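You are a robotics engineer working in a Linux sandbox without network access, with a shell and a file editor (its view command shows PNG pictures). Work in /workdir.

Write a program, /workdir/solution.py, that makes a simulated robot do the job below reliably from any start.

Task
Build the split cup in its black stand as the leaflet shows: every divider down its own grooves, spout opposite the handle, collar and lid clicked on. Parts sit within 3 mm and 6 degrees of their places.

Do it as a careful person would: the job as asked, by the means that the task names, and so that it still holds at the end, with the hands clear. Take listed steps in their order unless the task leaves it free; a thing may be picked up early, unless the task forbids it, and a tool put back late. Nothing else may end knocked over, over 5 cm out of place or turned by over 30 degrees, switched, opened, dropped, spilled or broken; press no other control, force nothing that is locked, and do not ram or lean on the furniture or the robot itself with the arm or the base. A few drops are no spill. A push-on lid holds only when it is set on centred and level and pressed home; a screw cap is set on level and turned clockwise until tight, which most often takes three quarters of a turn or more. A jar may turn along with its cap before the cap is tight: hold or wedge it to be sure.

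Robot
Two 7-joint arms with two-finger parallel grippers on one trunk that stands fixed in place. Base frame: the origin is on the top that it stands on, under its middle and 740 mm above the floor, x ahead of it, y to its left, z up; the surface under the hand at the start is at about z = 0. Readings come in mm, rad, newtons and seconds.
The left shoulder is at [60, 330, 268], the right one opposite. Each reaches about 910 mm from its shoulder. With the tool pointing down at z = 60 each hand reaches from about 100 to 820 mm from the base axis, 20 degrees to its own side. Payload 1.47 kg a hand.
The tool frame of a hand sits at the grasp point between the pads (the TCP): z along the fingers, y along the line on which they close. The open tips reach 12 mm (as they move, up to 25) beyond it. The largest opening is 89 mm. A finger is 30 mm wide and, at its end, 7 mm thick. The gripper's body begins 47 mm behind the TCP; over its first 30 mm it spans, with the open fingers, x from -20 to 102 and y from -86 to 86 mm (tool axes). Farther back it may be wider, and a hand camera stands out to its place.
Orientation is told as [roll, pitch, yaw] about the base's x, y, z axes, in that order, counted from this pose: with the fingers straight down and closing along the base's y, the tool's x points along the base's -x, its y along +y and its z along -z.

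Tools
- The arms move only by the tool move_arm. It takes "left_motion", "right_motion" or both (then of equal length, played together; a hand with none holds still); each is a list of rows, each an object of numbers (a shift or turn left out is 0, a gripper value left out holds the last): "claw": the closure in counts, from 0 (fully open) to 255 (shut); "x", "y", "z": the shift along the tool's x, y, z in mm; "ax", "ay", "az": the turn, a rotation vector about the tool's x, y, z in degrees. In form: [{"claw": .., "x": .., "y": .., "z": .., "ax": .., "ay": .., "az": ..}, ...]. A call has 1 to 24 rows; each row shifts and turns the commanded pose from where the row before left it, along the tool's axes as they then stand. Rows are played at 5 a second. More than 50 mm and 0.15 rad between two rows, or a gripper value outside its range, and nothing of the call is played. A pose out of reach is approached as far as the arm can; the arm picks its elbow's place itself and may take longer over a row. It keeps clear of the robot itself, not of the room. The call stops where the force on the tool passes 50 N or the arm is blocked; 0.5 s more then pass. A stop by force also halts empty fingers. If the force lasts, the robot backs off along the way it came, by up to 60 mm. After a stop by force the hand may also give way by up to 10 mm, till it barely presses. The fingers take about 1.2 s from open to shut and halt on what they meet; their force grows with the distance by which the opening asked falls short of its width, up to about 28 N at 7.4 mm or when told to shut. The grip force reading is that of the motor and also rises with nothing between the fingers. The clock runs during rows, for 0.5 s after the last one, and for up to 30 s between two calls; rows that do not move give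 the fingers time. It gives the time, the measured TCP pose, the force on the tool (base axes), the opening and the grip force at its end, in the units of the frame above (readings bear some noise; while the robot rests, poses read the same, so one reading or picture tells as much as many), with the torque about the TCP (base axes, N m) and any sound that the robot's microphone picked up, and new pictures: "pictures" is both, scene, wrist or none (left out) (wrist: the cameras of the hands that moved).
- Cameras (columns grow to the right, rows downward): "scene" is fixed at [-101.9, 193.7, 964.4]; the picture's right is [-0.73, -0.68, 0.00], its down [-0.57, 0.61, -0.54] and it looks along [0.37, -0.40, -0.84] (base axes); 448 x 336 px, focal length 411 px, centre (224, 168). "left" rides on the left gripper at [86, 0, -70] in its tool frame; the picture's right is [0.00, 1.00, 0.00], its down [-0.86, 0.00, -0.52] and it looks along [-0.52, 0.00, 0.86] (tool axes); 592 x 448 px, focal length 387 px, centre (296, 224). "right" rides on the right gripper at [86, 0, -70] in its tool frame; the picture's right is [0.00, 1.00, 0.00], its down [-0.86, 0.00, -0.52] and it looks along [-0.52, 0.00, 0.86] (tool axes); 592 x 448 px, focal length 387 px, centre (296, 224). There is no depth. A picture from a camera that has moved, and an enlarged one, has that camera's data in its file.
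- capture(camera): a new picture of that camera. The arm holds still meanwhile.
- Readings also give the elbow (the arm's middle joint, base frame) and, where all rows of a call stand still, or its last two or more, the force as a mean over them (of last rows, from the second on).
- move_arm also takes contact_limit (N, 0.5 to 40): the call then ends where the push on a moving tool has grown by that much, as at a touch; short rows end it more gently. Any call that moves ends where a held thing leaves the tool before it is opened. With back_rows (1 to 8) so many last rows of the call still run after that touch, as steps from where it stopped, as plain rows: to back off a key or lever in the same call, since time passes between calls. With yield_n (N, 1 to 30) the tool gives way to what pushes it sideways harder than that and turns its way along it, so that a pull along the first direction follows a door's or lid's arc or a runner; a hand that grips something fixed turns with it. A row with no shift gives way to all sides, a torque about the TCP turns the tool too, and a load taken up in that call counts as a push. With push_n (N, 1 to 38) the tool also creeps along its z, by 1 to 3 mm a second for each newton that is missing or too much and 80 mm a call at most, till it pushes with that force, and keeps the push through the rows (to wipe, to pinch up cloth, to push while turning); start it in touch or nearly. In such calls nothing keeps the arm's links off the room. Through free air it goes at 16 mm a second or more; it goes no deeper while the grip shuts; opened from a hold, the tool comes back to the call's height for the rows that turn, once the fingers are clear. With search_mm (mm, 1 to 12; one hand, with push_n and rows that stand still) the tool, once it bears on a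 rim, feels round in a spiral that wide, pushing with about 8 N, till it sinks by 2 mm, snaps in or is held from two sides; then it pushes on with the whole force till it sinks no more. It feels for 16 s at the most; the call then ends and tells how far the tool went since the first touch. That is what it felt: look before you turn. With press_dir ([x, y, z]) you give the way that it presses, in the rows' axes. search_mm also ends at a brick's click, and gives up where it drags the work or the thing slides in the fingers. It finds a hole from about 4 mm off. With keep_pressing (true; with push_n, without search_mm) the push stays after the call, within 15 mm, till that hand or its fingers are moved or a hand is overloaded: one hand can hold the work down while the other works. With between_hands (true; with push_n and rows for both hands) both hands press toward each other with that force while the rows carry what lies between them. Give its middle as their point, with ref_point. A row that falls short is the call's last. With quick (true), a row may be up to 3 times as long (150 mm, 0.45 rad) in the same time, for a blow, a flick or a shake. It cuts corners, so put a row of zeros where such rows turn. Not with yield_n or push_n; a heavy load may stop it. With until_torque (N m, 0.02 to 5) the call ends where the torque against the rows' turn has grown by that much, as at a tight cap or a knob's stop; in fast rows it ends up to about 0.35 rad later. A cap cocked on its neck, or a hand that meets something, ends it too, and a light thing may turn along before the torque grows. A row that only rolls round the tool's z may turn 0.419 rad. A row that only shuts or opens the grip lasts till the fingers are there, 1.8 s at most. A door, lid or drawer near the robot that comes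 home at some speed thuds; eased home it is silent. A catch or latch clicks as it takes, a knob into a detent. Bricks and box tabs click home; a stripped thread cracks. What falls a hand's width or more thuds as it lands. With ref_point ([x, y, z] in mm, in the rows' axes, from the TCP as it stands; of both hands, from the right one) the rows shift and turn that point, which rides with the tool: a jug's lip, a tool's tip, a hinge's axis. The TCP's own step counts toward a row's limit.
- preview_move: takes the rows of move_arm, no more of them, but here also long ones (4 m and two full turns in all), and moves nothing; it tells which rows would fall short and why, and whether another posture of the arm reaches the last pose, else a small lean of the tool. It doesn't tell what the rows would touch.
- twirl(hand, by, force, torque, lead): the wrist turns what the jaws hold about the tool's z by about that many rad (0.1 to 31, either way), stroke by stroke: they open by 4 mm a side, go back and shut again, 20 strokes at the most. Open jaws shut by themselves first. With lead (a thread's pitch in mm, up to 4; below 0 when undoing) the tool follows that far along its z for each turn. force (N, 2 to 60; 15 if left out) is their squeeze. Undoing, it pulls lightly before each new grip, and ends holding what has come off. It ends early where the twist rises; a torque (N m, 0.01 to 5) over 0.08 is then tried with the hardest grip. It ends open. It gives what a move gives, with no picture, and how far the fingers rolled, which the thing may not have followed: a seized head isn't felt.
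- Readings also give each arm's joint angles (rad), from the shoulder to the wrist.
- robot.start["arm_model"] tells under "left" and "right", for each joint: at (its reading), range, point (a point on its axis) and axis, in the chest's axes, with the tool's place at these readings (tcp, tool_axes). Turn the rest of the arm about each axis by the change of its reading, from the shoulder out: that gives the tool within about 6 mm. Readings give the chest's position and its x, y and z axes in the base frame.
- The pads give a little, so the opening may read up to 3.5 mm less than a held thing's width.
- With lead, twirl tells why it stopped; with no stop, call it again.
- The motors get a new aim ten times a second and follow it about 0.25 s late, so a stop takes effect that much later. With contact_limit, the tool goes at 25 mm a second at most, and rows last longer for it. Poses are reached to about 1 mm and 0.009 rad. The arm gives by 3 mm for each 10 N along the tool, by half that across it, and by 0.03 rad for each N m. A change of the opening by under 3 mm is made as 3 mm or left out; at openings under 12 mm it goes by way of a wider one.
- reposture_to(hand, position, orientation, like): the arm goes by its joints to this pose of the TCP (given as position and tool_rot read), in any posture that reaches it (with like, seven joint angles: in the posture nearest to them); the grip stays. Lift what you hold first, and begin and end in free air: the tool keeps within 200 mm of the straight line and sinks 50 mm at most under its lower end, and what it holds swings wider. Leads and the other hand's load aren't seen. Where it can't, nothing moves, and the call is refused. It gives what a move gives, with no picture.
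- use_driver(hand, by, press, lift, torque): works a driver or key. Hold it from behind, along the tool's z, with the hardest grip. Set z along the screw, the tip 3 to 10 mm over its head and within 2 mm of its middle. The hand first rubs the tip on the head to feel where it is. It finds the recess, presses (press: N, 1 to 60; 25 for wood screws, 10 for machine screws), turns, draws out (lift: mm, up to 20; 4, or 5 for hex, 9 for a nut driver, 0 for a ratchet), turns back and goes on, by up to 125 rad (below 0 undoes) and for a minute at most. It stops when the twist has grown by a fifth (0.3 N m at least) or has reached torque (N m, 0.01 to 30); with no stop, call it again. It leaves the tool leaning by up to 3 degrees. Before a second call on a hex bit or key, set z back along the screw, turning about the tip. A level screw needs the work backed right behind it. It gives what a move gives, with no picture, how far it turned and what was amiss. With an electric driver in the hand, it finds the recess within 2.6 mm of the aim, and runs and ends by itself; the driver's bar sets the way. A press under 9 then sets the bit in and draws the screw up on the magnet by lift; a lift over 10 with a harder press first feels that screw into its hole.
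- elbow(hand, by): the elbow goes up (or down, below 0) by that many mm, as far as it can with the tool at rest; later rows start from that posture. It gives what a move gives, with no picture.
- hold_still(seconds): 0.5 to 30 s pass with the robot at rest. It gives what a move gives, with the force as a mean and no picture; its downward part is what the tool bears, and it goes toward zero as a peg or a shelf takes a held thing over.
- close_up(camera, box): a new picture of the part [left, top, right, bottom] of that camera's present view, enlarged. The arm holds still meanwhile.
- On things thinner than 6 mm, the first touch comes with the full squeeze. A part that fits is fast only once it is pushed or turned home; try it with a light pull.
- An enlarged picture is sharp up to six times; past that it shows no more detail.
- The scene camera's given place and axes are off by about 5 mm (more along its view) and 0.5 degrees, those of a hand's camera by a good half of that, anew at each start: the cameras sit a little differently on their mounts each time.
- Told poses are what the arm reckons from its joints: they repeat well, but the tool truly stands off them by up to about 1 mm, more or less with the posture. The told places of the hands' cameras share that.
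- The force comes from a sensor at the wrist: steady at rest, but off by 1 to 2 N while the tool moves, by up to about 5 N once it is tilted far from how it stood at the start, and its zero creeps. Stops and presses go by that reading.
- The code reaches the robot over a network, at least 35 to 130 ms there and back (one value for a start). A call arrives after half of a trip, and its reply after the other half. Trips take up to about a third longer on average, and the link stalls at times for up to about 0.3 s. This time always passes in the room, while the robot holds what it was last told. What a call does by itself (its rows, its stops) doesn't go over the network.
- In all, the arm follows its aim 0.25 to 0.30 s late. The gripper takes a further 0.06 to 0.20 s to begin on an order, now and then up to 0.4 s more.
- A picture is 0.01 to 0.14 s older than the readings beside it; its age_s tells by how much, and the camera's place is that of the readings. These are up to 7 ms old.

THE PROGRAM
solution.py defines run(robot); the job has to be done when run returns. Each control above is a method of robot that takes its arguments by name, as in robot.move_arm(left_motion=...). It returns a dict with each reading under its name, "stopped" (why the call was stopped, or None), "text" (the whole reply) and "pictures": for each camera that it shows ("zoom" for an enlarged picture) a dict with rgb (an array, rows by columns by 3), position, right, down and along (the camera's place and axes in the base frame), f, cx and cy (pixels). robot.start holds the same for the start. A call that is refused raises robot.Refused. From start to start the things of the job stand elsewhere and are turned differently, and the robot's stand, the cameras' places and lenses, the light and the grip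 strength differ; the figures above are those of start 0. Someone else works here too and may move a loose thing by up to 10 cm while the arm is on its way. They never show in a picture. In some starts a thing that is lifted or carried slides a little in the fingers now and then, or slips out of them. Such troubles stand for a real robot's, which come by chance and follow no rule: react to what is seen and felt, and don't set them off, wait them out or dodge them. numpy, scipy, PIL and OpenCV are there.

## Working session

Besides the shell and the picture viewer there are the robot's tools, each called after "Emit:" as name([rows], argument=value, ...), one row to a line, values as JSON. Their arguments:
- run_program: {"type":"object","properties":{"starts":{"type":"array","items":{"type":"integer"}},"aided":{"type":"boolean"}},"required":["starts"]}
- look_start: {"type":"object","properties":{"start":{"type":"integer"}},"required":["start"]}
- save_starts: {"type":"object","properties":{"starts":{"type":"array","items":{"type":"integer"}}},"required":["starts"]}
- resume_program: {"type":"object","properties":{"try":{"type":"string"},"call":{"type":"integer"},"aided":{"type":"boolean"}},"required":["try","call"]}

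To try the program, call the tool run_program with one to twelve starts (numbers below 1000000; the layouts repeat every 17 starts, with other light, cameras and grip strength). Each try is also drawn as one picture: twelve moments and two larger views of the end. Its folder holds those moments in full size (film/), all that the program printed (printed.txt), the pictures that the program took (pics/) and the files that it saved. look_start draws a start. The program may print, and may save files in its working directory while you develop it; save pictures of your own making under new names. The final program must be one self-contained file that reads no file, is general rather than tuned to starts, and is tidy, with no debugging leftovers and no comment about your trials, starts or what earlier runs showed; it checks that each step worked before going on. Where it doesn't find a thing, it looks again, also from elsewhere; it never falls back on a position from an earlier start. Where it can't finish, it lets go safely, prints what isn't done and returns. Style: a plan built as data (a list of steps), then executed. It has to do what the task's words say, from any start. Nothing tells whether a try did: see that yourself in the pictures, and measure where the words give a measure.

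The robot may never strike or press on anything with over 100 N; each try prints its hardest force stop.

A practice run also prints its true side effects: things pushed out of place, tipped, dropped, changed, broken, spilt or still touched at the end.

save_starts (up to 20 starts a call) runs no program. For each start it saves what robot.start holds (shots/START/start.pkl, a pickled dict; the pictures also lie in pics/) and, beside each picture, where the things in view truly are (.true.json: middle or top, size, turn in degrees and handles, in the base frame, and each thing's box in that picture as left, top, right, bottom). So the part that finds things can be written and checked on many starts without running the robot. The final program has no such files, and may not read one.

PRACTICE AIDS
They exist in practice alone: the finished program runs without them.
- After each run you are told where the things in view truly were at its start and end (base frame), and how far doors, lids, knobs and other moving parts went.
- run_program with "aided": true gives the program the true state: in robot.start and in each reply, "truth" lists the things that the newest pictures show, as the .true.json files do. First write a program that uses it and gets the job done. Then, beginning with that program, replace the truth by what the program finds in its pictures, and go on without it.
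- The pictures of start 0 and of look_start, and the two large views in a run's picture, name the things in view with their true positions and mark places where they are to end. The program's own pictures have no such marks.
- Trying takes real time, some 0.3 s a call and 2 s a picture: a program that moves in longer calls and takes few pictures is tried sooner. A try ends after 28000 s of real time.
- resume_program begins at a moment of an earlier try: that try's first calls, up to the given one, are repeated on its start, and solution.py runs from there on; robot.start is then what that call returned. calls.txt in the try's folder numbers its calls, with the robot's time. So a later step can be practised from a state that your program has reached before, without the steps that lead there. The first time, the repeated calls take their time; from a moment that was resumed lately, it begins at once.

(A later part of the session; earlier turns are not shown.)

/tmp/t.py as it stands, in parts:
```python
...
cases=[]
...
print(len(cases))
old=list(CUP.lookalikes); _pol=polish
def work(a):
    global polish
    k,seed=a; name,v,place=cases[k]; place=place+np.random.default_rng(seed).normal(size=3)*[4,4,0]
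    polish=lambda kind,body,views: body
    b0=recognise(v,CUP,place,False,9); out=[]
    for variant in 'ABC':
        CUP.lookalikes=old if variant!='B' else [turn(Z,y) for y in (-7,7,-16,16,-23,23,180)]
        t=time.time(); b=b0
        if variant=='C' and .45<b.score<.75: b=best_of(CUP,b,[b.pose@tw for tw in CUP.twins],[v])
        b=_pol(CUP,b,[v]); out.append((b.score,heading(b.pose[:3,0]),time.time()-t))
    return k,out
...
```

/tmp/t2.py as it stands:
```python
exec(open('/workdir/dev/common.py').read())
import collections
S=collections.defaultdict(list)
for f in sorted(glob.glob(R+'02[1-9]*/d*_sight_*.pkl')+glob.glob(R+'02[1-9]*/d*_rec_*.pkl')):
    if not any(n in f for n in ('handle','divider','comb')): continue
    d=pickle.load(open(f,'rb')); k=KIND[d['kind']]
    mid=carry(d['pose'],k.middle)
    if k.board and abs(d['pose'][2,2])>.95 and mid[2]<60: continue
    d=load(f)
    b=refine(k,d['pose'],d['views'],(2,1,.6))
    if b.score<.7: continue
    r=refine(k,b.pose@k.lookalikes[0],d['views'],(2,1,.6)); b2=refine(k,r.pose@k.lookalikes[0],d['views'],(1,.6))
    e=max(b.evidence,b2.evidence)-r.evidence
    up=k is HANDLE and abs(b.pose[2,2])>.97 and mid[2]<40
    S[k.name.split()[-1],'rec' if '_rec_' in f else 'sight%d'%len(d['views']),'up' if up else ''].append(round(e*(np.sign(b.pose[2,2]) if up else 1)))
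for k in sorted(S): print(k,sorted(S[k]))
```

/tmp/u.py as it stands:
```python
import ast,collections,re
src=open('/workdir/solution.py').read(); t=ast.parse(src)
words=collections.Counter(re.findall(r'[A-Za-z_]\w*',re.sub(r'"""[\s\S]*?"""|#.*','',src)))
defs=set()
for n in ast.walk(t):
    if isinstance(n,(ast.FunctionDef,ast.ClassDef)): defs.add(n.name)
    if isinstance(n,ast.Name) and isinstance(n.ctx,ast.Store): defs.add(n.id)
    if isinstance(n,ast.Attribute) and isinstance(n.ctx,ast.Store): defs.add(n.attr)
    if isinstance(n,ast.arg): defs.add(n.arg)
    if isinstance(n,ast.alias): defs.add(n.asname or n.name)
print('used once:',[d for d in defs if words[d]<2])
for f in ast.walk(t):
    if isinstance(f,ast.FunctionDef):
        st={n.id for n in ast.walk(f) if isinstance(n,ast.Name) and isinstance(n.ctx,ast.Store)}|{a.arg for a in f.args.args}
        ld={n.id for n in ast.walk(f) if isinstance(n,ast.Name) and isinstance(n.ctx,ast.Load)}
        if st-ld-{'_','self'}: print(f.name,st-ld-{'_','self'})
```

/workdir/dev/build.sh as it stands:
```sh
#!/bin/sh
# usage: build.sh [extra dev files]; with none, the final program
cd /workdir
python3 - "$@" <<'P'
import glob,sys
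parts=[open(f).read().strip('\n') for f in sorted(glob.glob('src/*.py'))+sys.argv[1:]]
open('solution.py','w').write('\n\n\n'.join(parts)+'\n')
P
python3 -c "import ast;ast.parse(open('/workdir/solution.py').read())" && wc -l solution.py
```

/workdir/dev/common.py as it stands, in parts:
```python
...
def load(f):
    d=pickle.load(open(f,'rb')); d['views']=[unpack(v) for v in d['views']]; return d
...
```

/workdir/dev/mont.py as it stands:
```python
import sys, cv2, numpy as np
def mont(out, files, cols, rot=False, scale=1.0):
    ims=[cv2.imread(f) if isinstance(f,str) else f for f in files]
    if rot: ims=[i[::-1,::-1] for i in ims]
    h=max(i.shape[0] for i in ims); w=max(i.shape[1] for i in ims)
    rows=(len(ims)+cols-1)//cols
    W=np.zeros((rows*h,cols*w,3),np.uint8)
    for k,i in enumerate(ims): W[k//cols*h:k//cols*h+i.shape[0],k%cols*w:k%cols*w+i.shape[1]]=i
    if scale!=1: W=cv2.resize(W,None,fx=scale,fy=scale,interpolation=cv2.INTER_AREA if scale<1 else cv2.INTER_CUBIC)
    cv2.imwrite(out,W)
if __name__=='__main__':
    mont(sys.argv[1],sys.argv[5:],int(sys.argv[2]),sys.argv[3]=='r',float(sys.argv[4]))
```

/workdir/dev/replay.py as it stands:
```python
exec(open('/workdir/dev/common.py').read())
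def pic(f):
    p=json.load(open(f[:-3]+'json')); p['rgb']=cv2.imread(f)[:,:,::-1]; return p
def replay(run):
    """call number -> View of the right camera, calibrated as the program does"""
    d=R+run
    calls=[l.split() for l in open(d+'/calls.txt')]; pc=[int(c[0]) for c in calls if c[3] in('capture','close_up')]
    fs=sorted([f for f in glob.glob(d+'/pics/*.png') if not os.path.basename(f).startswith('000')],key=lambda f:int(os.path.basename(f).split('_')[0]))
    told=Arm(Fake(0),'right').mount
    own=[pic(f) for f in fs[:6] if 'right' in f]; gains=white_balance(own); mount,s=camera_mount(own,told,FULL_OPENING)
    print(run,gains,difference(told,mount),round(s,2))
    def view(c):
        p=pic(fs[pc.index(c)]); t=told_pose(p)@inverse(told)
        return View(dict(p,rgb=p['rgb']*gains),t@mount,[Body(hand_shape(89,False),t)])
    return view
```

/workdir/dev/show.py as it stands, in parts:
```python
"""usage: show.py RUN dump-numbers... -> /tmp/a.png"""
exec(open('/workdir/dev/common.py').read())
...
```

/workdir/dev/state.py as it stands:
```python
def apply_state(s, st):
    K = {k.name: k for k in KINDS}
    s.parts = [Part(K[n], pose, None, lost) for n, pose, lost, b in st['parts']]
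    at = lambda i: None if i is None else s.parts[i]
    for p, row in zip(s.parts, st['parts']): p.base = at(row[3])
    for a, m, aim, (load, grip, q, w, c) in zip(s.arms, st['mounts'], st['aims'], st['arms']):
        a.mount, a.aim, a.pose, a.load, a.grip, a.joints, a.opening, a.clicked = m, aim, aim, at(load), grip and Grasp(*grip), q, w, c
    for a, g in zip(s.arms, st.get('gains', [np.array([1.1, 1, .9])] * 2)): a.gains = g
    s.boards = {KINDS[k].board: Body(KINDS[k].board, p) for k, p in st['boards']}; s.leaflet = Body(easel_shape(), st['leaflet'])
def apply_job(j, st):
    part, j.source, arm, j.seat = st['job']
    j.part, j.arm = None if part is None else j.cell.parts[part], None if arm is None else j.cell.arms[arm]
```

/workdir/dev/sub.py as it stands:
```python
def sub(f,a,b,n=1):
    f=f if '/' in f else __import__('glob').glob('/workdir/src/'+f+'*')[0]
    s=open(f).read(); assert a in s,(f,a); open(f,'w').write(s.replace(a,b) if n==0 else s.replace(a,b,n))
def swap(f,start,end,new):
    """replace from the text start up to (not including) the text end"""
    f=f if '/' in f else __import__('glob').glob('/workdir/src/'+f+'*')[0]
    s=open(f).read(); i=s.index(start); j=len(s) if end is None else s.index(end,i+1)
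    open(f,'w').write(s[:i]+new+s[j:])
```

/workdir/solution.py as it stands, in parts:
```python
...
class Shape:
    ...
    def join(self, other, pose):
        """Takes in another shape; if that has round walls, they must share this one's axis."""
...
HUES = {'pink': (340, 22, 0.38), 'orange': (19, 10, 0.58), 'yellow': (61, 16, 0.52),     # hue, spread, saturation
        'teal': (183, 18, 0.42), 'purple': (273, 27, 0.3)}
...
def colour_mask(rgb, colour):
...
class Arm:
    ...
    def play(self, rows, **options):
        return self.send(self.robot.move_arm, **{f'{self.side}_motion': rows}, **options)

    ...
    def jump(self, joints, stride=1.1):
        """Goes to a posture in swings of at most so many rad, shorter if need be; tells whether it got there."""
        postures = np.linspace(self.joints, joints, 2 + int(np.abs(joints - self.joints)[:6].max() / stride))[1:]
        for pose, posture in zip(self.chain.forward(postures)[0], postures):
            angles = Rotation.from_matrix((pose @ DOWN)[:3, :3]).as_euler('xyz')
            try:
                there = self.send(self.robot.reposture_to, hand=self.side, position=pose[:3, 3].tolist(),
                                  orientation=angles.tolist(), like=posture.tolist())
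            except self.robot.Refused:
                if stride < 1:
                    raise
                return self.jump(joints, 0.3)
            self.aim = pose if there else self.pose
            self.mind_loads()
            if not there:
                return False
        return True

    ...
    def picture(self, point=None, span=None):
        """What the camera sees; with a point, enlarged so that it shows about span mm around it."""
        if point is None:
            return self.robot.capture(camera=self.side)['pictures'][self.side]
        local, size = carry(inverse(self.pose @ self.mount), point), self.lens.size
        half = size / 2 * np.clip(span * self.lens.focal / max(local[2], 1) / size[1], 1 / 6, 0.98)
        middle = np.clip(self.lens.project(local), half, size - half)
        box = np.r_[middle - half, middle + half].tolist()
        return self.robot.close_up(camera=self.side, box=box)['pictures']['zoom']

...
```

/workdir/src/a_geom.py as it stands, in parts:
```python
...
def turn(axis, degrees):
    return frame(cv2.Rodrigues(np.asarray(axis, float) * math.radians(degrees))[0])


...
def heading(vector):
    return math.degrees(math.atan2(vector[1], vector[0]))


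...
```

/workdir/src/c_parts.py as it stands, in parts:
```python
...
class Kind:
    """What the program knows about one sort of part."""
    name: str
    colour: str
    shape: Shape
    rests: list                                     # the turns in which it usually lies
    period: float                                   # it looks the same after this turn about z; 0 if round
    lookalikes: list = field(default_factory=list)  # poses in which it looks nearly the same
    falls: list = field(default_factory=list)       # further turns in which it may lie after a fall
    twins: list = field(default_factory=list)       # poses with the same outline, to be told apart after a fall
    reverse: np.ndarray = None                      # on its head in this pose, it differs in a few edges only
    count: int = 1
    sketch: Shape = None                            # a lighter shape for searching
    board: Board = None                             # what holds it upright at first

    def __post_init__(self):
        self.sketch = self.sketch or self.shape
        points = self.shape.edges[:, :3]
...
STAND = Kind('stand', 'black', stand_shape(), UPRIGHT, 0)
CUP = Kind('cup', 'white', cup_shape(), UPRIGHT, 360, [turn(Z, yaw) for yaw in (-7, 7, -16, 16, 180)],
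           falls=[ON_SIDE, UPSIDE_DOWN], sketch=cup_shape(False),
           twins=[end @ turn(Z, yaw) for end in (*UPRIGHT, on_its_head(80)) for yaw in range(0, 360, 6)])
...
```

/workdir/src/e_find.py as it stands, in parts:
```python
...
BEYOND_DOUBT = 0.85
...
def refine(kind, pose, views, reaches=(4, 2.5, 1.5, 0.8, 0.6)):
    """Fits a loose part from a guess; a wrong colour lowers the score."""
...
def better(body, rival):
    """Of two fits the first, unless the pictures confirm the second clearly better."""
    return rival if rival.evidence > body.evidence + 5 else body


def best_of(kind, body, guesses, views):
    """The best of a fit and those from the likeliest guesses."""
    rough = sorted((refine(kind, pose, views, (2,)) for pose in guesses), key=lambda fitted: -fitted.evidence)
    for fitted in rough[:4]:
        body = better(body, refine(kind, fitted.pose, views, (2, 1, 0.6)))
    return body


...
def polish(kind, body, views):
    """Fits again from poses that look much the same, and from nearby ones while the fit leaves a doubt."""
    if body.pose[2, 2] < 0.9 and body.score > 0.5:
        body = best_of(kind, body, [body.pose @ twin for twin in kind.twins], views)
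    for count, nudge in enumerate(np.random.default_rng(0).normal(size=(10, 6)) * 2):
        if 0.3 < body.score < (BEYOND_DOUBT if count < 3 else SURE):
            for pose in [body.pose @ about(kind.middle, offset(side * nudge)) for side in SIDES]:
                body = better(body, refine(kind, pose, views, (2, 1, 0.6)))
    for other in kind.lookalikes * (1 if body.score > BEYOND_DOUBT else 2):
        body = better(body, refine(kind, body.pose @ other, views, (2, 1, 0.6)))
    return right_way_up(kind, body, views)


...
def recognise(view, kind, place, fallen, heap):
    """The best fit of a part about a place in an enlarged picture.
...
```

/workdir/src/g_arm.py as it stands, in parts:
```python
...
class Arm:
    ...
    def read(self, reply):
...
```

```bash
cd /workdir; cp -r src /tmp/src_036; cat > /tmp/e.py <<'E'
exec(open('/workdir/dev/sub.py').read())
sub('c_','[turn(Z, yaw) for yaw in (-7, 7, -16, 16, 180)],','[turn(Z, yaw) for yaw in range(5, 360, 5)],')
sub('e_','''    for other in kind.lookalikes * (1 if body.score > BEYOND_DOUBT else 2):
        body = better(body, refine(kind, body.pose @ other, views, (2, 1, 0.6)))
''','''    if body.score > 0.4:
        body = best_of(kind, body, [body.pose @ other for other in kind.lookalikes], views)
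''')
E
python3 /tmp/e.py; python3 - <<'E'
s=open('/tmp/t.py').read()
i=s.index('old=list'); 
s=s[:i]+'''
def work(a):
    k,seed=a; name,v,place=cases[k]; place=place+np.random.default_rng(seed).normal(size=3)*[4,4,0]
    t=time.time(); b=recognise(v,CUP,place,False,9); return k,b.score,heading(b.pose[:3,0]),time.time()-t
with mp.Pool() as p: res=p.map(work,[(k,s) for k in range(len(cases)) for s in range(3)],1)
print('time',np.mean([r[3] for r in res]),'lowest',sorted(round(r[1],2) for r in res)[:10])
for k in range(len(cases)):
    own=[r for r in res if r[0]==k]
    if min(r[1] for r in own)<.8 or max(abs((r[2]-own[0][2]+180)%360-180) for r in own)>2: print(cases[k][0],[(round(r[1],2),round(r[2])) for r in own])
'''
open('/tmp/t2.py','w').write(s)
E
timeout 575 python3 /tmp/t2.py | cut -c1-170 | head -30
```

```text
55
time 5.762373328931404 lowest [0.58, 0.82, 0.82, 0.82, 0.83, 0.83, 0.83, 0.83, 0.83, 0.83]
035_start305/124 [(0.87, 152), (0.89, -28), (0.89, -28)]
035_start306/109 [(0.58, 100), (0.92, 101), (0.91, 101)]
030_start220/d003_rec_cup.pkl [(0.88, 152), (0.88, 152), (0.9, -28)]
```

```bash
cd /workdir; cp /tmp/src_036/*.py src/; cat > /tmp/e.py <<'E'
exec(open('/workdir/dev/sub.py').read())
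sub('c_','# poses with the same outline, to be told apart after a fall','# poses with the same outline, to be told apart in a doubt')
sub('e_','''    if body.pose[2, 2] < 0.9 and body.score > 0.5:
''','''    if body.score > 0.5 and (body.pose[2, 2] < 0.9 or kind.lookalikes and body.score < 0.78):
''')
E
python3 /tmp/e.py; diff -r /tmp/src_036 src; timeout 575 python3 /tmp/t2.py | cut -c1-170 | head -30
```

```text
diff -r /tmp/src_036/c_parts.py src/c_parts.py
148c148
<     twins: list = field(default_factory=list)       # poses with the same outline, to be told apart after a fall
---
>     twins: list = field(default_factory=list)       # poses with the same outline, to be told apart in a doubt
diff -r /tmp/src_036/e_find.py src/e_find.py
192c192
<     if body.pose[2, 2] < 0.9 and body.score > 0.5:
---
>     if body.score > 0.5 and (body.pose[2, 2] < 0.9 or kind.lookalikes and body.score < 0.78):
55
time 3.0136356859496147 lowest [0.57, 0.82, 0.82, 0.82, 0.83, 0.83, 0.83, 0.83, 0.83, 0.83]
035_start306/109 [(0.57, 100), (0.92, 101), (0.91, 101)]
```

```bash
cd /workdir; sh dev/build.sh; awk 'length>120 {print FILENAME": "FNR}' solution.py; python3 /tmp/u.py; diff /tmp/final_035.py solution.py | wc -l
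```

```text
1975 solution.py
used once: ['__post_init__']
8
```

Emit:
run_program(starts=[339,340,341,342,343,344,345,346,347,348,349,350], aided=false)

```text
start 339: the program ran to its end; ended at 701 s after 432 calls; force stops 0; side effects: none; picture: runs/037_start339/film.png
truly, at the start (base frame, mm): cup stand middle [349.0, -170.0, 11.0], turned -10.0 degrees; split cup middle [392.0, -343.0, 47.0], turned -28.0 degrees; cup divider middle [449.0, 164.0, 47.0], turned -90.0 degrees; cup divider middle [269.0, 36.0, 47.0], turned -90.0 degrees; cup divider middle [269.0, 164.0, 47.0], turned -90.0 degrees; cup divider middle [449.0, 36.0, 47.0], turned -90.0 degrees; cup divider middle [359.0, 36.0, 47.0], turned -90.0 degrees; cup divider middle [359.0, 164.0, 47.0], turned -90.0 degrees; cup handle middle [277.0, -721.0, 25.0], turned 99.0 degrees; spout comb middle [236.0, -384.0, 26.0], turned -5.0 degrees; spout collar middle [241.0, -504.0, 24.0], turned 44.0 degrees; cup lid middle [479.0, -511.0, 25.0], turned 11.0 degrees; parts board middle [337.0, -483.0, 11.0], turned -95.0 degrees; parts board middle [358.0, 100.0, 14.0], turned -90.0 degrees; split cup leaflet middle [627.0, -215.0, 133.0], turned -92.0 degrees
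truly, at the end (base frame, mm): cup stand middle [349.0, -170.0, 11.0], turned -10.0 degrees; split cup middle [354.0, -171.0, 52.0], turned 1.0 degrees; cup divider middle [351.0, -176.0, 54.0], turned 1.0 degrees; cup divider middle [350.0, -164.0, 54.0], turned 1.0 degrees; cup divider middle [350.0, -189.0, 54.0], turned 1.0 degrees; cup divider middle [350.0, -151.0, 54.0], turned 1.0 degrees; cup divider middle [350.0, -139.0, 54.0], turned 1.0 degrees; cup divider middle [351.0, -201.0, 54.0], turned 1.0 degrees; cup handle middle [424.0, -168.0, 55.0], turned 1.0 degrees; spout comb middle [277.0, -171.0, 112.0], turned -179.0 degrees; spout collar middle [332.0, -170.0, 100.0], turned 1.0 degrees; cup lid middle [350.0, -170.0, 124.0], turned 72.0 degrees; parts board middle [337.0, -483.0, 11.0], turned -95.0 degrees

start 340: the program ran to its end; ended at 734 s after 442 calls; force stops 0; side effects: none; picture: runs/037_start340/film.png
truly, at the start (base frame, mm): cup stand middle [394.0, -205.0, 11.0], turned -26.0 degrees; split cup middle [196.0, -288.0, 40.0], turned 101.0 degrees; cup divider middle [449.0, 164.0, 47.0], turned -90.0 degrees; cup divider middle [269.0, 36.0, 47.0], turned -90.0 degrees; cup divider middle [269.0, 164.0, 47.0], turned -90.0 degrees; cup divider middle [449.0, 36.0, 47.0], turned -90.0 degrees; cup divider middle [359.0, 36.0, 47.0], turned -90.0 degrees; cup divider middle [359.0, 164.0, 47.0], turned -90.0 degrees; cup handle middle [324.0, -453.0, 34.0], turned 157.0 degrees; spout comb middle [220.0, -453.0, 26.0], turned 4.0 degrees; spout collar middle [263.0, -692.0, 20.0], turned 156.0 degrees; cup lid middle [493.0, -634.0, 23.0], turned 32.0 degrees; split cup leaflet middle [615.0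, -217.0, 133.0], turned -93.0 degrees; parts board middle [358.0, 100.0, 14.0], turned -90.0 degrees; parts board middle [335.0, -535.0, 11.0], turned -86.0 degrees
truly, at the end (base frame, mm): cup stand middle [394.0, -205.0, 11.0], turned -26.0 degrees; split cup middle [399.0, -206.0, 52.0], turned 0.0 degrees; cup divider middle [395.0, -211.0, 54.0], turned 0.0 degrees; cup divider middle [395.0, -198.0, 54.0], turned 0.0 degrees; cup divider middle [395.0, -224.0, 54.0], turned 0.0 degrees; cup divider middle [395.0, -186.0, 54.0], turned 0.0 degrees; cup divider middle [396.0, -174.0, 54.0], turned 0.0 degrees; cup divider middle [394.0, -236.0, 54.0], turned 0.0 degrees; cup handle middle [468.0, -205.0, 55.0], turned 0.0 degrees; spout comb middle [322.0, -204.0, 112.0], turned 179.0 degrees; spout collar middle [377.0, -205.0, 100.0], turned -1.0 degrees; cup lid middle [395.0, -205.0, 124.0], turned 91.0 degrees; parts board middle [335.0, -535.0, 11.0], turned -86.0 degrees

start 341: the program ran to its end; ended at 673 s after 429 calls; force stops 0; side effects: none; picture: runs/037_start341/film.png
truly, at the start (base frame, mm): cup stand middle [365.0, -196.0, 11.0], turned 43.0 degrees; split cup middle [366.0, -429.0, 49.0], turned -96.0 degrees; cup divider middle [444.0, 163.0, 47.0], turned -91.0 degrees; cup divider middle [262.0, 38.0, 47.0], turned -91.0 degrees; cup divider middle [264.0, 166.0, 47.0], turned -91.0 degrees; cup divider middle [442.0, 35.0, 47.0], turned -91.0 degrees; cup divider middle [352.0, 37.0, 47.0], turned -91.0 degrees; cup divider middle [354.0, 165.0, 47.0], turned -91.0 degrees; cup handle middle [103.0, -204.0, 25.0], turned 55.0 degrees; spout comb middle [202.0, -432.0, 26.0], turned -2.0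 degrees; spout collar middle [162.0, -582.0, 23.0], turned -116.0 degrees; cup lid middle [413.0, -639.0, 25.0], turned -55.0 degrees; parts board middle [310.0, -525.0, 11.0], turned -92.0 degrees; split cup leaflet middle [617.0, -202.0, 133.0], turned -89.0 degrees; parts board middle [352.0, 101.0, 14.0], turned -91.0 degrees
truly, at the end (base frame, mm): cup stand middle [365.0, -196.0, 11.0], turned 43.0 degrees; split cup middle [370.0, -197.0, 52.0], turned -1.0 degrees; cup divider middle [366.0, -202.0, 54.0], turned -1.0 degrees; cup divider middle [365.0, -189.0, 54.0], turned -1.0 degrees; cup divider middle [366.0, -177.0, 54.0], turned -1.0 degrees; cup divider middle [365.0, -214.0, 54.0], turned -1.0 degrees; cup divider middle [366.0, -164.0, 54.0], turned -1.0 degrees; cup divider middle [365.0, -227.0, 54.0], turned -1.0 degrees; cup handle middle [439.0, -197.0, 55.0], turned -1.0 degrees; spout comb middle [293.0, -195.0, 112.0], turned 180.0 degrees; spout collar middle [348.0, -195.0, 100.0], turned 0.0 degrees; cup lid middle [366.0, -195.0, 124.0], turned 5.0 degrees; parts board middle [310.0, -525.0, 11.0], turned -92.0 degrees

start 342: the program ran to its end; ended at 920 s after 580 calls; force stops 0; side effects: none; picture: runs/037_start342/film.png
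truly, at the start (base frame, mm): cup stand middle [375.0, -182.0, 11.0], turned -48.0 degrees; split cup middle [407.0, -422.0, 49.0], turned -51.0 degrees; cup divider middle [449.0, 164.0, 47.0], turned -90.0 degrees; cup divider middle [269.0, 164.0, 47.0], turned -90.0 degrees; cup divider middle [449.0, 36.0, 47.0], turned -90.0 degrees; cup divider middle [359.0, 36.0, 47.0], turned -90.0 degrees; cup divider middle [359.0, 164.0, 47.0], turned -90.0 degrees; cup handle middle [176.0, -359.0, 7.0], turned 44.0 degrees; spout collar middle [151.0, -601.0, 19.0], turned 43.0 degrees; cup lid middle [358.0, -660.0, 25.0], turned 72.0 degrees; parts board middle [358.0, 100.0, 14.0], turned -90.0 degrees; split cup leaflet middle [620.0, -172.0, 133.0], turned -86.0 degrees; parts board middle [322.0, -522.0, 11.0], turned -103.0 degrees; second window handle middle [779.0, -543.0, 537.0], turned to 0.0 degrees (shut 0.0, open 90.0)
truly, at the end (base frame, mm): cup stand middle [375.0, -182.0, 11.0], turned -48.0 degrees; split cup middle [380.0, -183.0, 52.0], turned 0.0 degrees; cup divider middle [376.0, -188.0, 54.0], turned 0.0 degrees; cup divider middle [377.0, -175.0, 54.0], turned 0.0 degrees; cup divider middle [376.0, -162.0, 54.0], turned 0.0 degrees; cup divider middle [376.0, -200.0, 54.0], turned 0.0 degrees; cup divider middle [377.0, -212.0, 54.0], turned 0.0 degrees; cup handle middle [450.0, -181.0, 55.0], turned 0.0 degrees; spout comb middle [303.0, -182.0, 112.0], turned -180.0 degrees; spout collar middle [358.0, -181.0, 100.0], turned 0.0 degrees; cup lid middle [376.0, -181.0, 124.0], turned 162.0 degrees; parts board middle [322.0, -522.0, 11.0], turned -103.0 degrees
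truly, parts that move: second window handle turns from 0 (shut) to 90 (open) degrees: 0 at the start, 0 to 0 on the way, 0 at the end

start 343: the program ran to its end; ended at 757 s after 475 calls; force stops 0; side effects: none; picture: runs/037_start343/film.png
truly, at the start (base frame, mm): cup stand middle [383.0, -167.0, 11.0], turned -72.0 degrees; split cup middle [154.0, -120.0, 40.0], turned 121.0 degrees; cup divider middle [435.0, 270.0, 47.0], turned -87.0 degrees; cup divider middle [262.0, 133.0, 47.0], turned -87.0 degrees; cup divider middle [255.0, 260.0, 47.0], turned -87.0 degrees; cup divider middle [442.0, 142.0, 47.0], turned -87.0 degrees; cup divider middle [352.0, 137.0, 47.0], turned -87.0 degrees; cup divider middle [345.0, 265.0, 47.0], turned -87.0 degrees; cup handle middle [457.0, -461.0, 34.0], turned -136.0 degrees; spout comb middle [245.0, -370.0, 26.0], turned 0.0 degrees; spout collar middle [222.0, -571.0, 20.0], turned 81.0 degrees; cup lid middle [430.0, -600.0, 23.0], turned -132.0 degrees; parts board middle [355.0, -460.0, 11.0], turned -90.0 degrees; split cup leaflet middle [629.0, -121.0, 133.0], turned -90.0 degrees; parts board middle [347.0, 201.0, 14.0], turned -87.0 degrees
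truly, at the end (base frame, mm): cup stand middle [383.0, -167.0, 11.0], turned -72.0 degrees; split cup middle [388.0, -168.0, 52.0], turned 1.0 degrees; cup divider middle [385.0, -173.0, 54.0], turned 1.0 degrees; cup divider middle [384.0, -161.0, 54.0], turned 1.0 degrees; cup divider middle [384.0, -148.0, 54.0], turned 1.0 degrees; cup divider middle [385.0, -186.0, 54.0], turned 1.0 degrees; cup divider middle [383.0, -135.0, 54.0], turned 1.0 degrees; cup divider middle [385.0, -198.0, 54.0], turned 1.0 degrees; cup handle middle [458.0, -165.0, 55.0], turned 1.0 degrees; spout comb middle [311.0, -168.0, 112.0], turned -179.0 degrees; spout collar middle [366.0, -167.0, 100.0], turned 1.0 degrees; cup lid middle [384.0, -167.0, 124.0], turned -78.0 degrees; parts board middle [355.0, -460.0, 11.0], turned -90.0 degrees

start 344: the program ran to its end; ended at 648 s after 414 calls; force stops 0; side effects: none; picture: runs/037_start344/film.png
truly, at the start (base frame, mm): cup stand middle [364.0, -184.0, 11.0], turned 34.0 degrees; split cup middle [421.0, -472.0, 49.0], turned -86.0 degrees; cup divider middle [433.0, 156.0, 47.0], turned -94.0 degrees; cup divider middle [246.0, 39.0, 47.0], turned -94.0 degrees; cup divider middle [254.0, 167.0, 47.0], turned -94.0 degrees; cup divider middle [425.0, 28.0, 47.0], turned -94.0 degrees; cup divider middle [336.0, 33.0, 47.0], turned -94.0 degrees; cup divider middle [344.0, 161.0, 47.0], turned -94.0 degrees; cup handle middle [293.0, -342.0, 25.0], turned -154.0 degrees; cup lid middle [490.0, -636.0, 21.0], turned -22.0 degrees; parts board middle [333.0, -532.0, 11.0], turned -98.0 degrees; parts board middle [339.0, 97.0, 14.0], turned -94.0 degrees; split cup leaflet middle [617.0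, -184.0, 133.0], turned -93.0 degrees
truly, at the end (base frame, mm): cup stand middle [364.0, -184.0, 11.0], turned 34.0 degrees; split cup middle [369.0, -185.0, 52.0], turned -1.0 degrees; cup divider middle [365.0, -190.0, 54.0], turned -1.0 degrees; cup divider middle [365.0, -177.0, 54.0], turned -1.0 degrees; cup divider middle [366.0, -165.0, 54.0], turned -1.0 degrees; cup divider middle [365.0, -202.0, 54.0], turned -1.0 degrees; cup divider middle [366.0, -152.0, 54.0], turned -1.0 degrees; cup divider middle [365.0, -215.0, 54.0], turned -1.0 degrees; cup handle middle [438.0, -185.0, 55.0], turned -1.0 degrees; spout comb middle [292.0, -182.0, 112.0], turned 179.0 degrees; spout collar middle [347.0, -183.0, 100.0], turned -1.0 degrees; cup lid middle [365.0, -183.0, 124.0], turned 38.0 degrees; parts board middle [333.0, -532.0, 11.0], turned -98.0 degrees

start 345: the program ran to its end; ended at 679 s after 427 calls; force stops 0; side effects: none; picture: runs/037_start345/film.png
truly, at the start (base frame, mm): cup stand middle [370.0, -239.0, 11.0], turned -90.0 degrees; split cup middle [381.0, -396.0, 49.0], turned -71.0 degrees; cup divider middle [449.0, 164.0, 47.0], turned -90.0 degrees; cup divider middle [269.0, 36.0, 47.0], turned -90.0 degrees; cup divider middle [269.0, 164.0, 47.0], turned -90.0 degrees; cup divider middle [449.0, 36.0, 47.0], turned -90.0 degrees; cup divider middle [359.0, 36.0, 47.0], turned -90.0 degrees; cup divider middle [359.0, 164.0, 47.0], turned -90.0 degrees; cup handle middle [558.0, -512.0, 25.0], turned -133.0 degrees; spout comb middle [191.0, -398.0, 26.0], turned 7.0 degrees; spout collar middle [202.0, -618.0, 21.0], turned -16.0 degrees; cup lid middle [385.0, -601.0, 25.0], turned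 -106.0 degrees; parts board middle [310.0, -475.0, 11.0], turned -83.0 degrees; parts board middle [358.0, 100.0, 14.0], turned -90.0 degrees; split cup leaflet middle [626.0, -257.0, 133.0], turned -89.0 degrees
truly, at the end (base frame, mm): cup stand middle [370.0, -239.0, 11.0], turned -90.0 degrees; split cup middle [375.0, -240.0, 52.0], turned 0.0 degrees; cup divider middle [370.0, -245.0, 54.0], turned 0.0 degrees; cup divider middle [370.0, -233.0, 54.0], turned 0.0 degrees; cup divider middle [370.0, -258.0, 54.0], turned 0.0 degrees; cup divider middle [371.0, -220.0, 54.0], turned 0.0 degrees; cup divider middle [370.0, -270.0, 54.0], turned 0.0 degrees; cup divider middle [370.0, -208.0, 54.0], turned 0.0 degrees; cup handle middle [444.0, -239.0, 55.0], turned 0.0 degrees; spout comb middle [297.0, -238.0, 112.0], turned -180.0 degrees; spout collar middle [353.0, -239.0, 100.0], turned 0.0 degrees; cup lid middle [371.0, -239.0, 124.0], turned -15.0 degrees; parts board middle [310.0, -475.0, 11.0], turned -83.0 degrees

start 346: the program ran to its end; ended at 700 s after 471 calls; force stops 0; side effects: none; picture: runs/037_start346/film.png
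truly, at the start (base frame, mm): cup stand middle [374.0, -246.0, 11.0], turned 7.0 degrees; split cup middle [372.0, -440.0, 49.0], turned -93.0 degrees; cup divider middle [423.0, 158.0, 47.0], turned -95.0 degrees; cup divider middle [232.0, 47.0, 47.0], turned -95.0 degrees; cup divider middle [244.0, 174.0, 47.0], turned -95.0 degrees; cup divider middle [412.0, 30.0, 47.0], turned -95.0 degrees; cup divider middle [322.0, 38.0, 47.0], turned -95.0 degrees; cup divider middle [334.0, 166.0, 47.0], turned -95.0 degrees; cup handle middle [333.0, -75.0, 25.0], turned -178.0 degrees; spout collar middle [276.0, -639.0, 24.0], turned -107.0 degrees; cup lid middle [494.0, -637.0, 23.0], turned 45.0 degrees; parts board middle [330.0, -518.0, 11.0], turned -82.0 degrees; parts board middle [327.0, 102.0, 14.0], turned -95.0 degrees; split cup leaflet middle [622.0, -251.0, 133.0], turned -87.0 degrees
truly, at the end (base frame, mm): cup stand middle [374.0, -246.0, 11.0], turned 7.0 degrees; split cup middle [379.0, -248.0, 52.0], turned 0.0 degrees; cup divider middle [375.0, -252.0, 54.0], turned 0.0 degrees; cup divider middle [376.0, -240.0, 54.0], turned 0.0 degrees; cup divider middle [375.0, -227.0, 54.0], turned 0.0 degrees; cup divider middle [376.0, -265.0, 54.0], turned 0.0 degrees; cup divider middle [376.0, -215.0, 54.0], turned 0.0 degrees; cup divider middle [375.0, -277.0, 54.0], turned 0.0 degrees; cup handle middle [449.0, -247.0, 55.0], turned 0.0 degrees; spout comb middle [302.0, -246.0, 112.0], turned 179.0 degrees; spout collar middle [357.0, -246.0, 100.0], turned 0.0 degrees; cup lid middle [375.0, -246.0, 124.0], turned 74.0 degrees; parts board middle [330.0, -518.0, 11.0], turned -82.0 degrees

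start 347: the program ran to its end; ended at 785 s after 493 calls; force stops 0; side effects: none; picture: runs/037_start347/film.png
truly, at the start (base frame, mm): cup stand middle [365.0, 143.0, 11.0], turned 178.0 degrees; split cup middle [437.0, -49.0, 49.0], turned -78.0 degrees; cup divider middle [426.0, 571.0, 47.0], turned -86.0 degrees; cup divider middle [254.0, 432.0, 47.0], turned -86.0 degrees; cup divider middle [246.0, 560.0, 47.0], turned -86.0 degrees; cup divider middle [434.0, 443.0, 47.0], turned -86.0 degrees; cup divider middle [344.0, 438.0, 47.0], turned -86.0 degrees; cup divider middle [336.0, 565.0, 47.0], turned -86.0 degrees; cup handle middle [562.0, -239.0, 25.0], turned 66.0 degrees; spout collar middle [132.0, 121.0, 15.0], turned 97.0 degrees; cup lid middle [279.0, -123.0, 25.0], turned -86.0 degrees; parts board middle [339.0, 501.0, 14.0], turned -86.0 degrees; parts board middle [358.0, -120.0, 11.0], turned -90.0 degrees; split cup leaflet middle [612.0, 203.0, 133.0], turned -89.0 degrees
truly, at the end (base frame, mm): cup stand middle [365.0, 143.0, 11.0], turned 178.0 degrees; split cup middle [370.0, 142.0, 52.0], turned 0.0 degrees; cup divider middle [366.0, 150.0, 54.0], turned -180.0 degrees; cup divider middle [366.0, 163.0, 54.0], turned -180.0 degrees; cup divider middle [366.0, 125.0, 54.0], turned -180.0 degrees; cup divider middle [365.0, 113.0, 54.0], turned -180.0 degrees; cup handle middle [439.0, 144.0, 55.0], turned 0.0 degrees; spout comb middle [293.0, 143.0, 112.0], turned 0.0 degrees; spout collar middle [348.0, 144.0, 100.0], turned 0.0 degrees; cup lid middle [366.0, 144.0, 124.0], turned -56.0 degrees; parts board middle [339.0, 501.0, 14.0], turned -86.0 degrees
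truly, parts that move: second window handle turns from 0 (shut) to 90 (open) degrees: 0 at the start, 0 to 0 on the way, 0 at the end

start 348: the program ran to its end; ended at 707 s after 461 calls; force stops 0; side effects: none; picture: runs/037_start348/film.png
truly, at the start (base frame, mm): cup stand middle [373.0, -177.0, 11.0], turned -41.0 degrees; split cup middle [375.0, -395.0, 49.0], turned -135.0 degrees; cup divider middle [427.0, 156.0, 47.0], turned -93.0 degrees; cup divider middle [241.0, 38.0, 47.0], turned -93.0 degrees; cup divider middle [248.0, 166.0, 47.0], turned -93.0 degrees; cup divider middle [420.0, 28.0, 47.0], turned -93.0 degrees; cup divider middle [330.0, 33.0, 47.0], turned -93.0 degrees; cup divider middle [338.0, 161.0, 47.0], turned -93.0 degrees; cup handle middle [180.0, -411.0, 25.0], turned -96.0 degrees; spout comb middle [248.0, -430.0, 26.0], turned 0.0 degrees; spout collar middle [294.0, -616.0, 24.0], turned 16.0 degrees; cup lid middle [595.0, -520.0, 16.0], turned -111.0 degrees; split cup leaflet middle [618.0, -168.0, 133.0], turned -87.0 degrees; parts board middle [333.0, 97.0, 14.0], turned -93.0 degrees; parts board middle [358.0, -520.0, 11.0], turned -90.0 degrees
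truly, at the end (base frame, mm): cup stand middle [373.0, -177.0, 11.0], turned -41.0 degrees; split cup middle [378.0, -178.0, 52.0], turned 0.0 degrees; cup divider middle [374.0, -183.0, 54.0], turned 0.0 degrees; cup divider middle [374.0, -171.0, 54.0], turned 0.0 degrees; cup divider middle [374.0, -158.0, 54.0], turned 0.0 degrees; cup divider middle [374.0, -196.0, 54.0], turned 0.0 degrees; cup divider middle [375.0, -146.0, 54.0], turned 0.0 degrees; cup divider middle [374.0, -208.0, 54.0], turned 0.0 degrees; cup handle middle [448.0, -177.0, 55.0], turned 0.0 degrees; spout comb middle [301.0, -177.0, 112.0], turned 0.0 degrees; spout collar middle [356.0, -177.0, 100.0], turned 0.0 degrees; cup lid middle [374.0, -177.0, 124.0], turned 12.0 degrees; parts board middle [358.0, -520.0, 11.0], turned -90.0 degrees

start 349: the program ran to its end; ended at 722 s after 449 calls; force stops 0; side effects: none; picture: runs/037_start349/film.png
truly, at the start (base frame, mm): cup stand middle [379.0, 133.0, 11.0], turned -153.0 degrees; split cup middle [419.0, -84.0, 49.0], turned -85.0 degrees; cup divider middle [449.0, 564.0, 47.0], turned -90.0 degrees; cup divider middle [269.0, 436.0, 47.0], turned -90.0 degrees; cup divider middle [269.0, 564.0, 47.0], turned -90.0 degrees; cup divider middle [449.0, 436.0, 47.0], turned -90.0 degrees; cup divider middle [359.0, 436.0, 47.0], turned -90.0 degrees; cup divider middle [359.0, 564.0, 47.0], turned -90.0 degrees; cup handle middle [348.0, 258.0, 25.0], turned -178.0 degrees; spout collar middle [135.0, 110.0, 15.0], turned -1.0 degrees; cup lid middle [422.0, -298.0, 23.0], turned 9.0 degrees; split cup leaflet middle [603.0, 190.0, 133.0], turned -90.0 degrees; parts board middle [358.0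, 500.0, 14.0], turned -90.0 degrees; parts board middle [332.0, -144.0, 11.0], turned -97.0 degrees
truly, at the end (base frame, mm): cup stand middle [379.0, 133.0, 11.0], turned -153.0 degrees; split cup middle [384.0, 132.0, 52.0], turned 0.0 degrees; cup divider middle [380.0, 127.0, 54.0], turned 180.0 degrees; cup divider middle [380.0, 140.0, 54.0], turned 180.0 degrees; cup divider middle [379.0, 152.0, 54.0], turned 180.0 degrees; cup divider middle [379.0, 115.0, 54.0], turned 180.0 degrees; cup divider middle [380.0, 102.0, 54.0], turned 180.0 degrees; cup handle middle [453.0, 133.0, 55.0], turned 0.0 degrees; spout comb middle [307.0, 134.0, 112.0], turned 0.0 degrees; spout collar middle [362.0, 134.0, 100.0], turned 0.0 degrees; cup lid middle [380.0, 134.0, 124.0], turned 100.0 degrees; parts board middle [358.0, 500.0, 14.0], turned -90.0 degrees

start 350: the program ran to its end; ended at 684 s after 444 calls; force stops 0; side effects: none; picture: runs/037_start350/film.png
truly, at the start (base frame, mm): cup stand middle [372.0, -156.0, 11.0], turned 175.0 degrees; split cup middle [298.0, -418.0, 49.0], turned 90.0 degrees; cup divider middle [449.0, 164.0, 47.0], turned -90.0 degrees; cup divider middle [269.0, 36.0, 47.0], turned -90.0 degrees; cup divider middle [269.0, 164.0, 47.0], turned -90.0 degrees; cup divider middle [449.0, 36.0, 47.0], turned -90.0 degrees; cup divider middle [359.0, 36.0, 47.0], turned -90.0 degrees; cup divider middle [359.0, 164.0, 47.0], turned -90.0 degrees; cup handle middle [557.0, -545.0, 25.0], turned 8.0 degrees; spout collar middle [164.0, -616.0, 20.0], turned 53.0 degrees; cup lid middle [410.0, -702.0, 22.0], turned 129.0 degrees; split cup leaflet middle [619.0, -225.0, 133.0], turned -90.0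 degrees; parts board middle [358.0, 100.0, 14.0], turned -90.0 degrees; parts board middle [321.0, -532.0, 11.0], turned -96.0 degrees
truly, at the end (base frame, mm): cup stand middle [372.0, -156.0, 11.0], turned 175.0 degrees; split cup middle [376.0, -158.0, 52.0], turned -1.0 degrees; cup divider middle [373.0, -162.0, 54.0], turned -1.0 degrees; cup divider middle [372.0, -150.0, 54.0], turned -1.0 degrees; cup divider middle [372.0, -175.0, 54.0], turned -1.0 degrees; cup divider middle [373.0, -138.0, 54.0], turned -1.0 degrees; cup divider middle [372.0, -187.0, 54.0], turned -1.0 degrees; cup divider middle [372.0, -125.0, 54.0], turned -1.0 degrees; cup handle middle [446.0, -157.0, 55.0], turned -1.0 degrees; spout comb middle [300.0, -155.0, 112.0], turned 179.0 degrees; spout collar middle [355.0, -156.0, 100.0], turned -1.0 degrees; cup lid middle [372.0, -156.0, 124.0], turned -142.0 degrees; parts board middle [321.0, -532.0, 11.0], turned -96.0 degrees
```

```bash
cd /workdir; cmp solution.py runs/037_start350/solution.py && echo same; cat runs/037_*/printed.txt | wc -c; cat > /tmp/m.py <<'E'
exec(open('/workdir/dev/common.py').read())
tiles,rows=[],[]
def small(f,w=200): return cv2.resize(cv2.imread(f),(w,w*3//4),interpolation=cv2.INTER_AREA)
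for d in sorted(glob.glob(R+'037_*')):
    calls=[l.split() for l in open(d+'/calls.txt')]; pc=[int(c[0]) for c in calls if c[3] in('capture','close_up')]
    fs=sorted([f for f in glob.glob(d+'/pics/*.png') if not os.path.basename(f).startswith('000')],key=lambda f:int(os.path.basename(f).split('_')[0]))
    m={f:{c:colour_mask(cv2.imread(f)[:,:,::-1].astype(np.float32),c).mean() for c in HUES} for f in fs[-40:] if 'zoom' in f}
    a=max(m,key=lambda f:min(m[f][c] for c in ('pink','yellow','orange'))*(m[f]['teal']>.03)*(m[f]['purple']<.002))
    b=max(m,key=lambda f:m[f]['purple']*(m[f]['teal']>.03))
    t=np.hstack([small(a),small(b)]); cv2.putText(t,d[-3:],(5,20),0,.7,(0,0,255),2); tiles.append(t)
    for call in [int(c[0]) for c in calls if c[3]=='capture'][6:]:
        k=pc.index(call); print(d[-3:],call,''.join({'move_arm':'m','reposture_to':'J','close_up':'z','capture':'C'}[c[3]] for c in calls[call-18:call+3]))
        t=np.hstack([small(f) for f in fs[k-1:k+2]]); cv2.putText(t,f'{d[-3:]}/{call}',(5,20),0,.7,(0,0,255),2); rows.append(t)
rows+=[0*rows[0]]*(len(rows)%2)
cv2.imwrite('/tmp/a.png',np.vstack([np.hstack(tiles[k:k+3]) for k in range(0,12,3)]+[np.zeros((10,1200,3),np.uint8)]+[np.hstack(rows[k:k+2]) for k in range(0,min(len(rows),12),2)]))
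E
python3 /tmp/m.py
```

```text
same
0
342 288 mJJJmJmmmmmmJJJJmCmJJ
343 65 zJzJzJzJJzmJmzmJmCJJJ
343 429 JJJmzmJmzmmmmmmJmCJzJ
347 302 zJJJzmJmzmmmmmmJmCJzJ
348 378 JJJJzmJmzmmmmmmJmCJzJ
```

View /tmp/a.png

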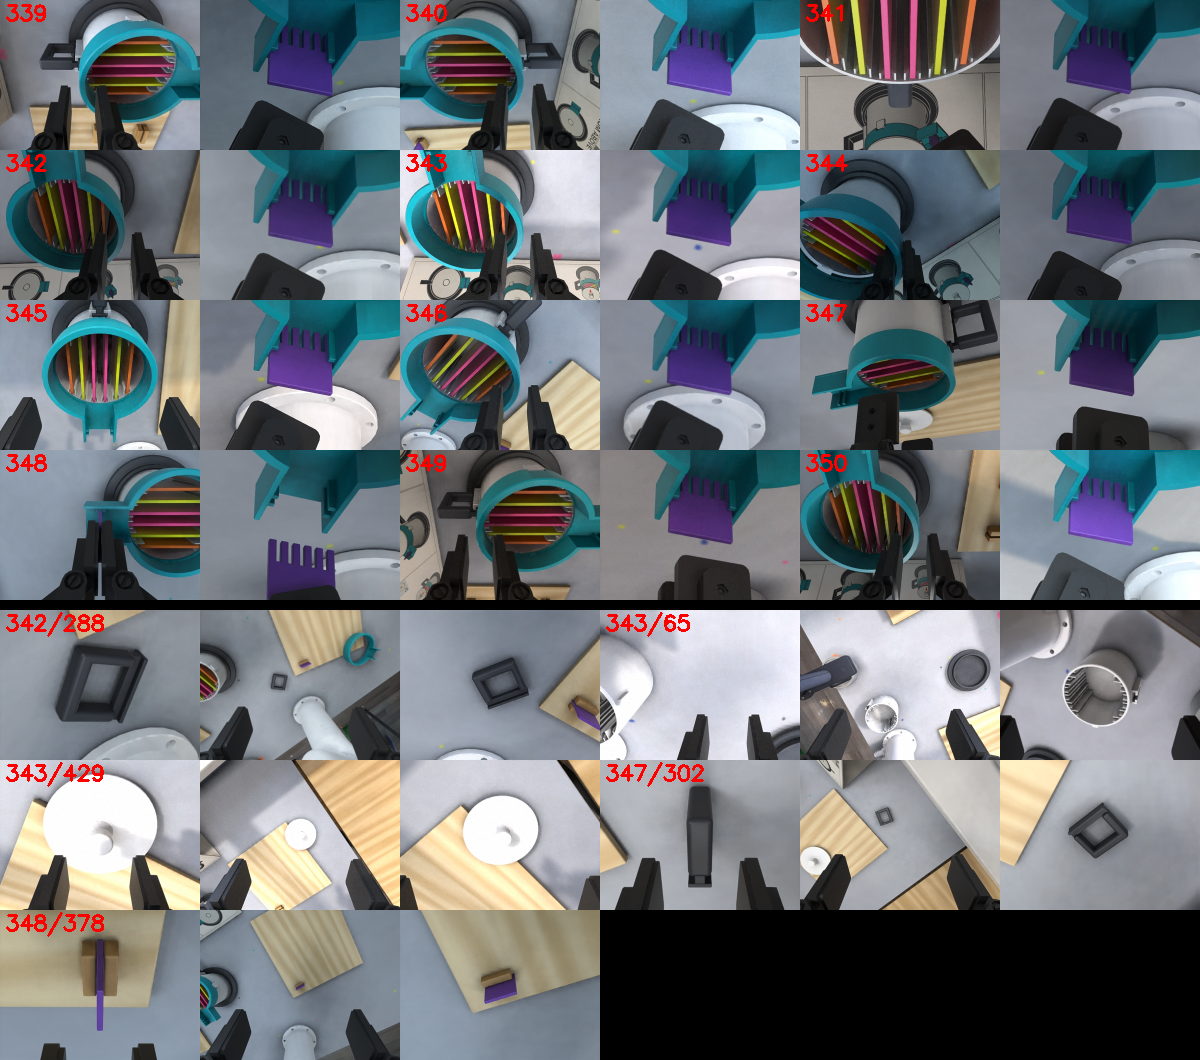

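```bash
cd /workdir; cat > /tmp/m.py <<'E'
exec(open('/workdir/dev/common.py').read())
tiles=[]
for n in (342,347,349):
    fs=sorted(glob.glob(R+f'037_start{n}/pics/*_zoom.png'),key=lambda f:int(os.path.basename(f).split('_')[0]))[-40:]
    fs=[f for f in fs if json.load(open(f[:-3]+'json'))['along'][2]<-.75]
    m={f:{c:colour_mask(cv2.imread(f)[:,:,::-1].astype(np.float32),c).mean() for c in HUES} for f in fs}
    a=max(m,key=lambda f:min(m[f][c] for c in ('pink','yellow','orange'))*(m[f]['teal']>.03))
    t=cv2.resize(cv2.imread(a),(480,363),interpolation=cv2.INTER_AREA); cv2.putText(t,str(n),(5,22),0,.8,(0,0,255),2); tiles.append(t)
cv2.imwrite('/tmp/a.png',np.hstack(tiles))
E
python3 /tmp/m.py
```

```text
(no output)
```

View /tmp/a.png

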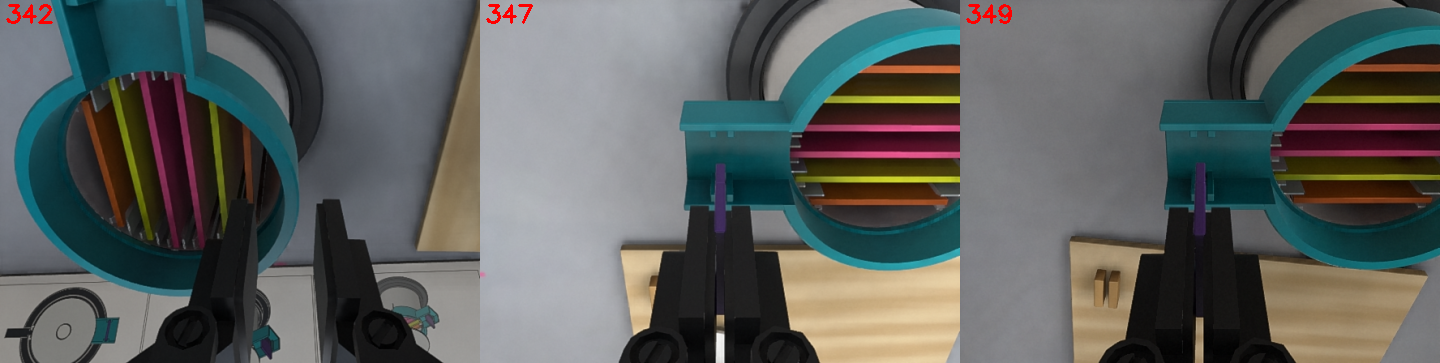

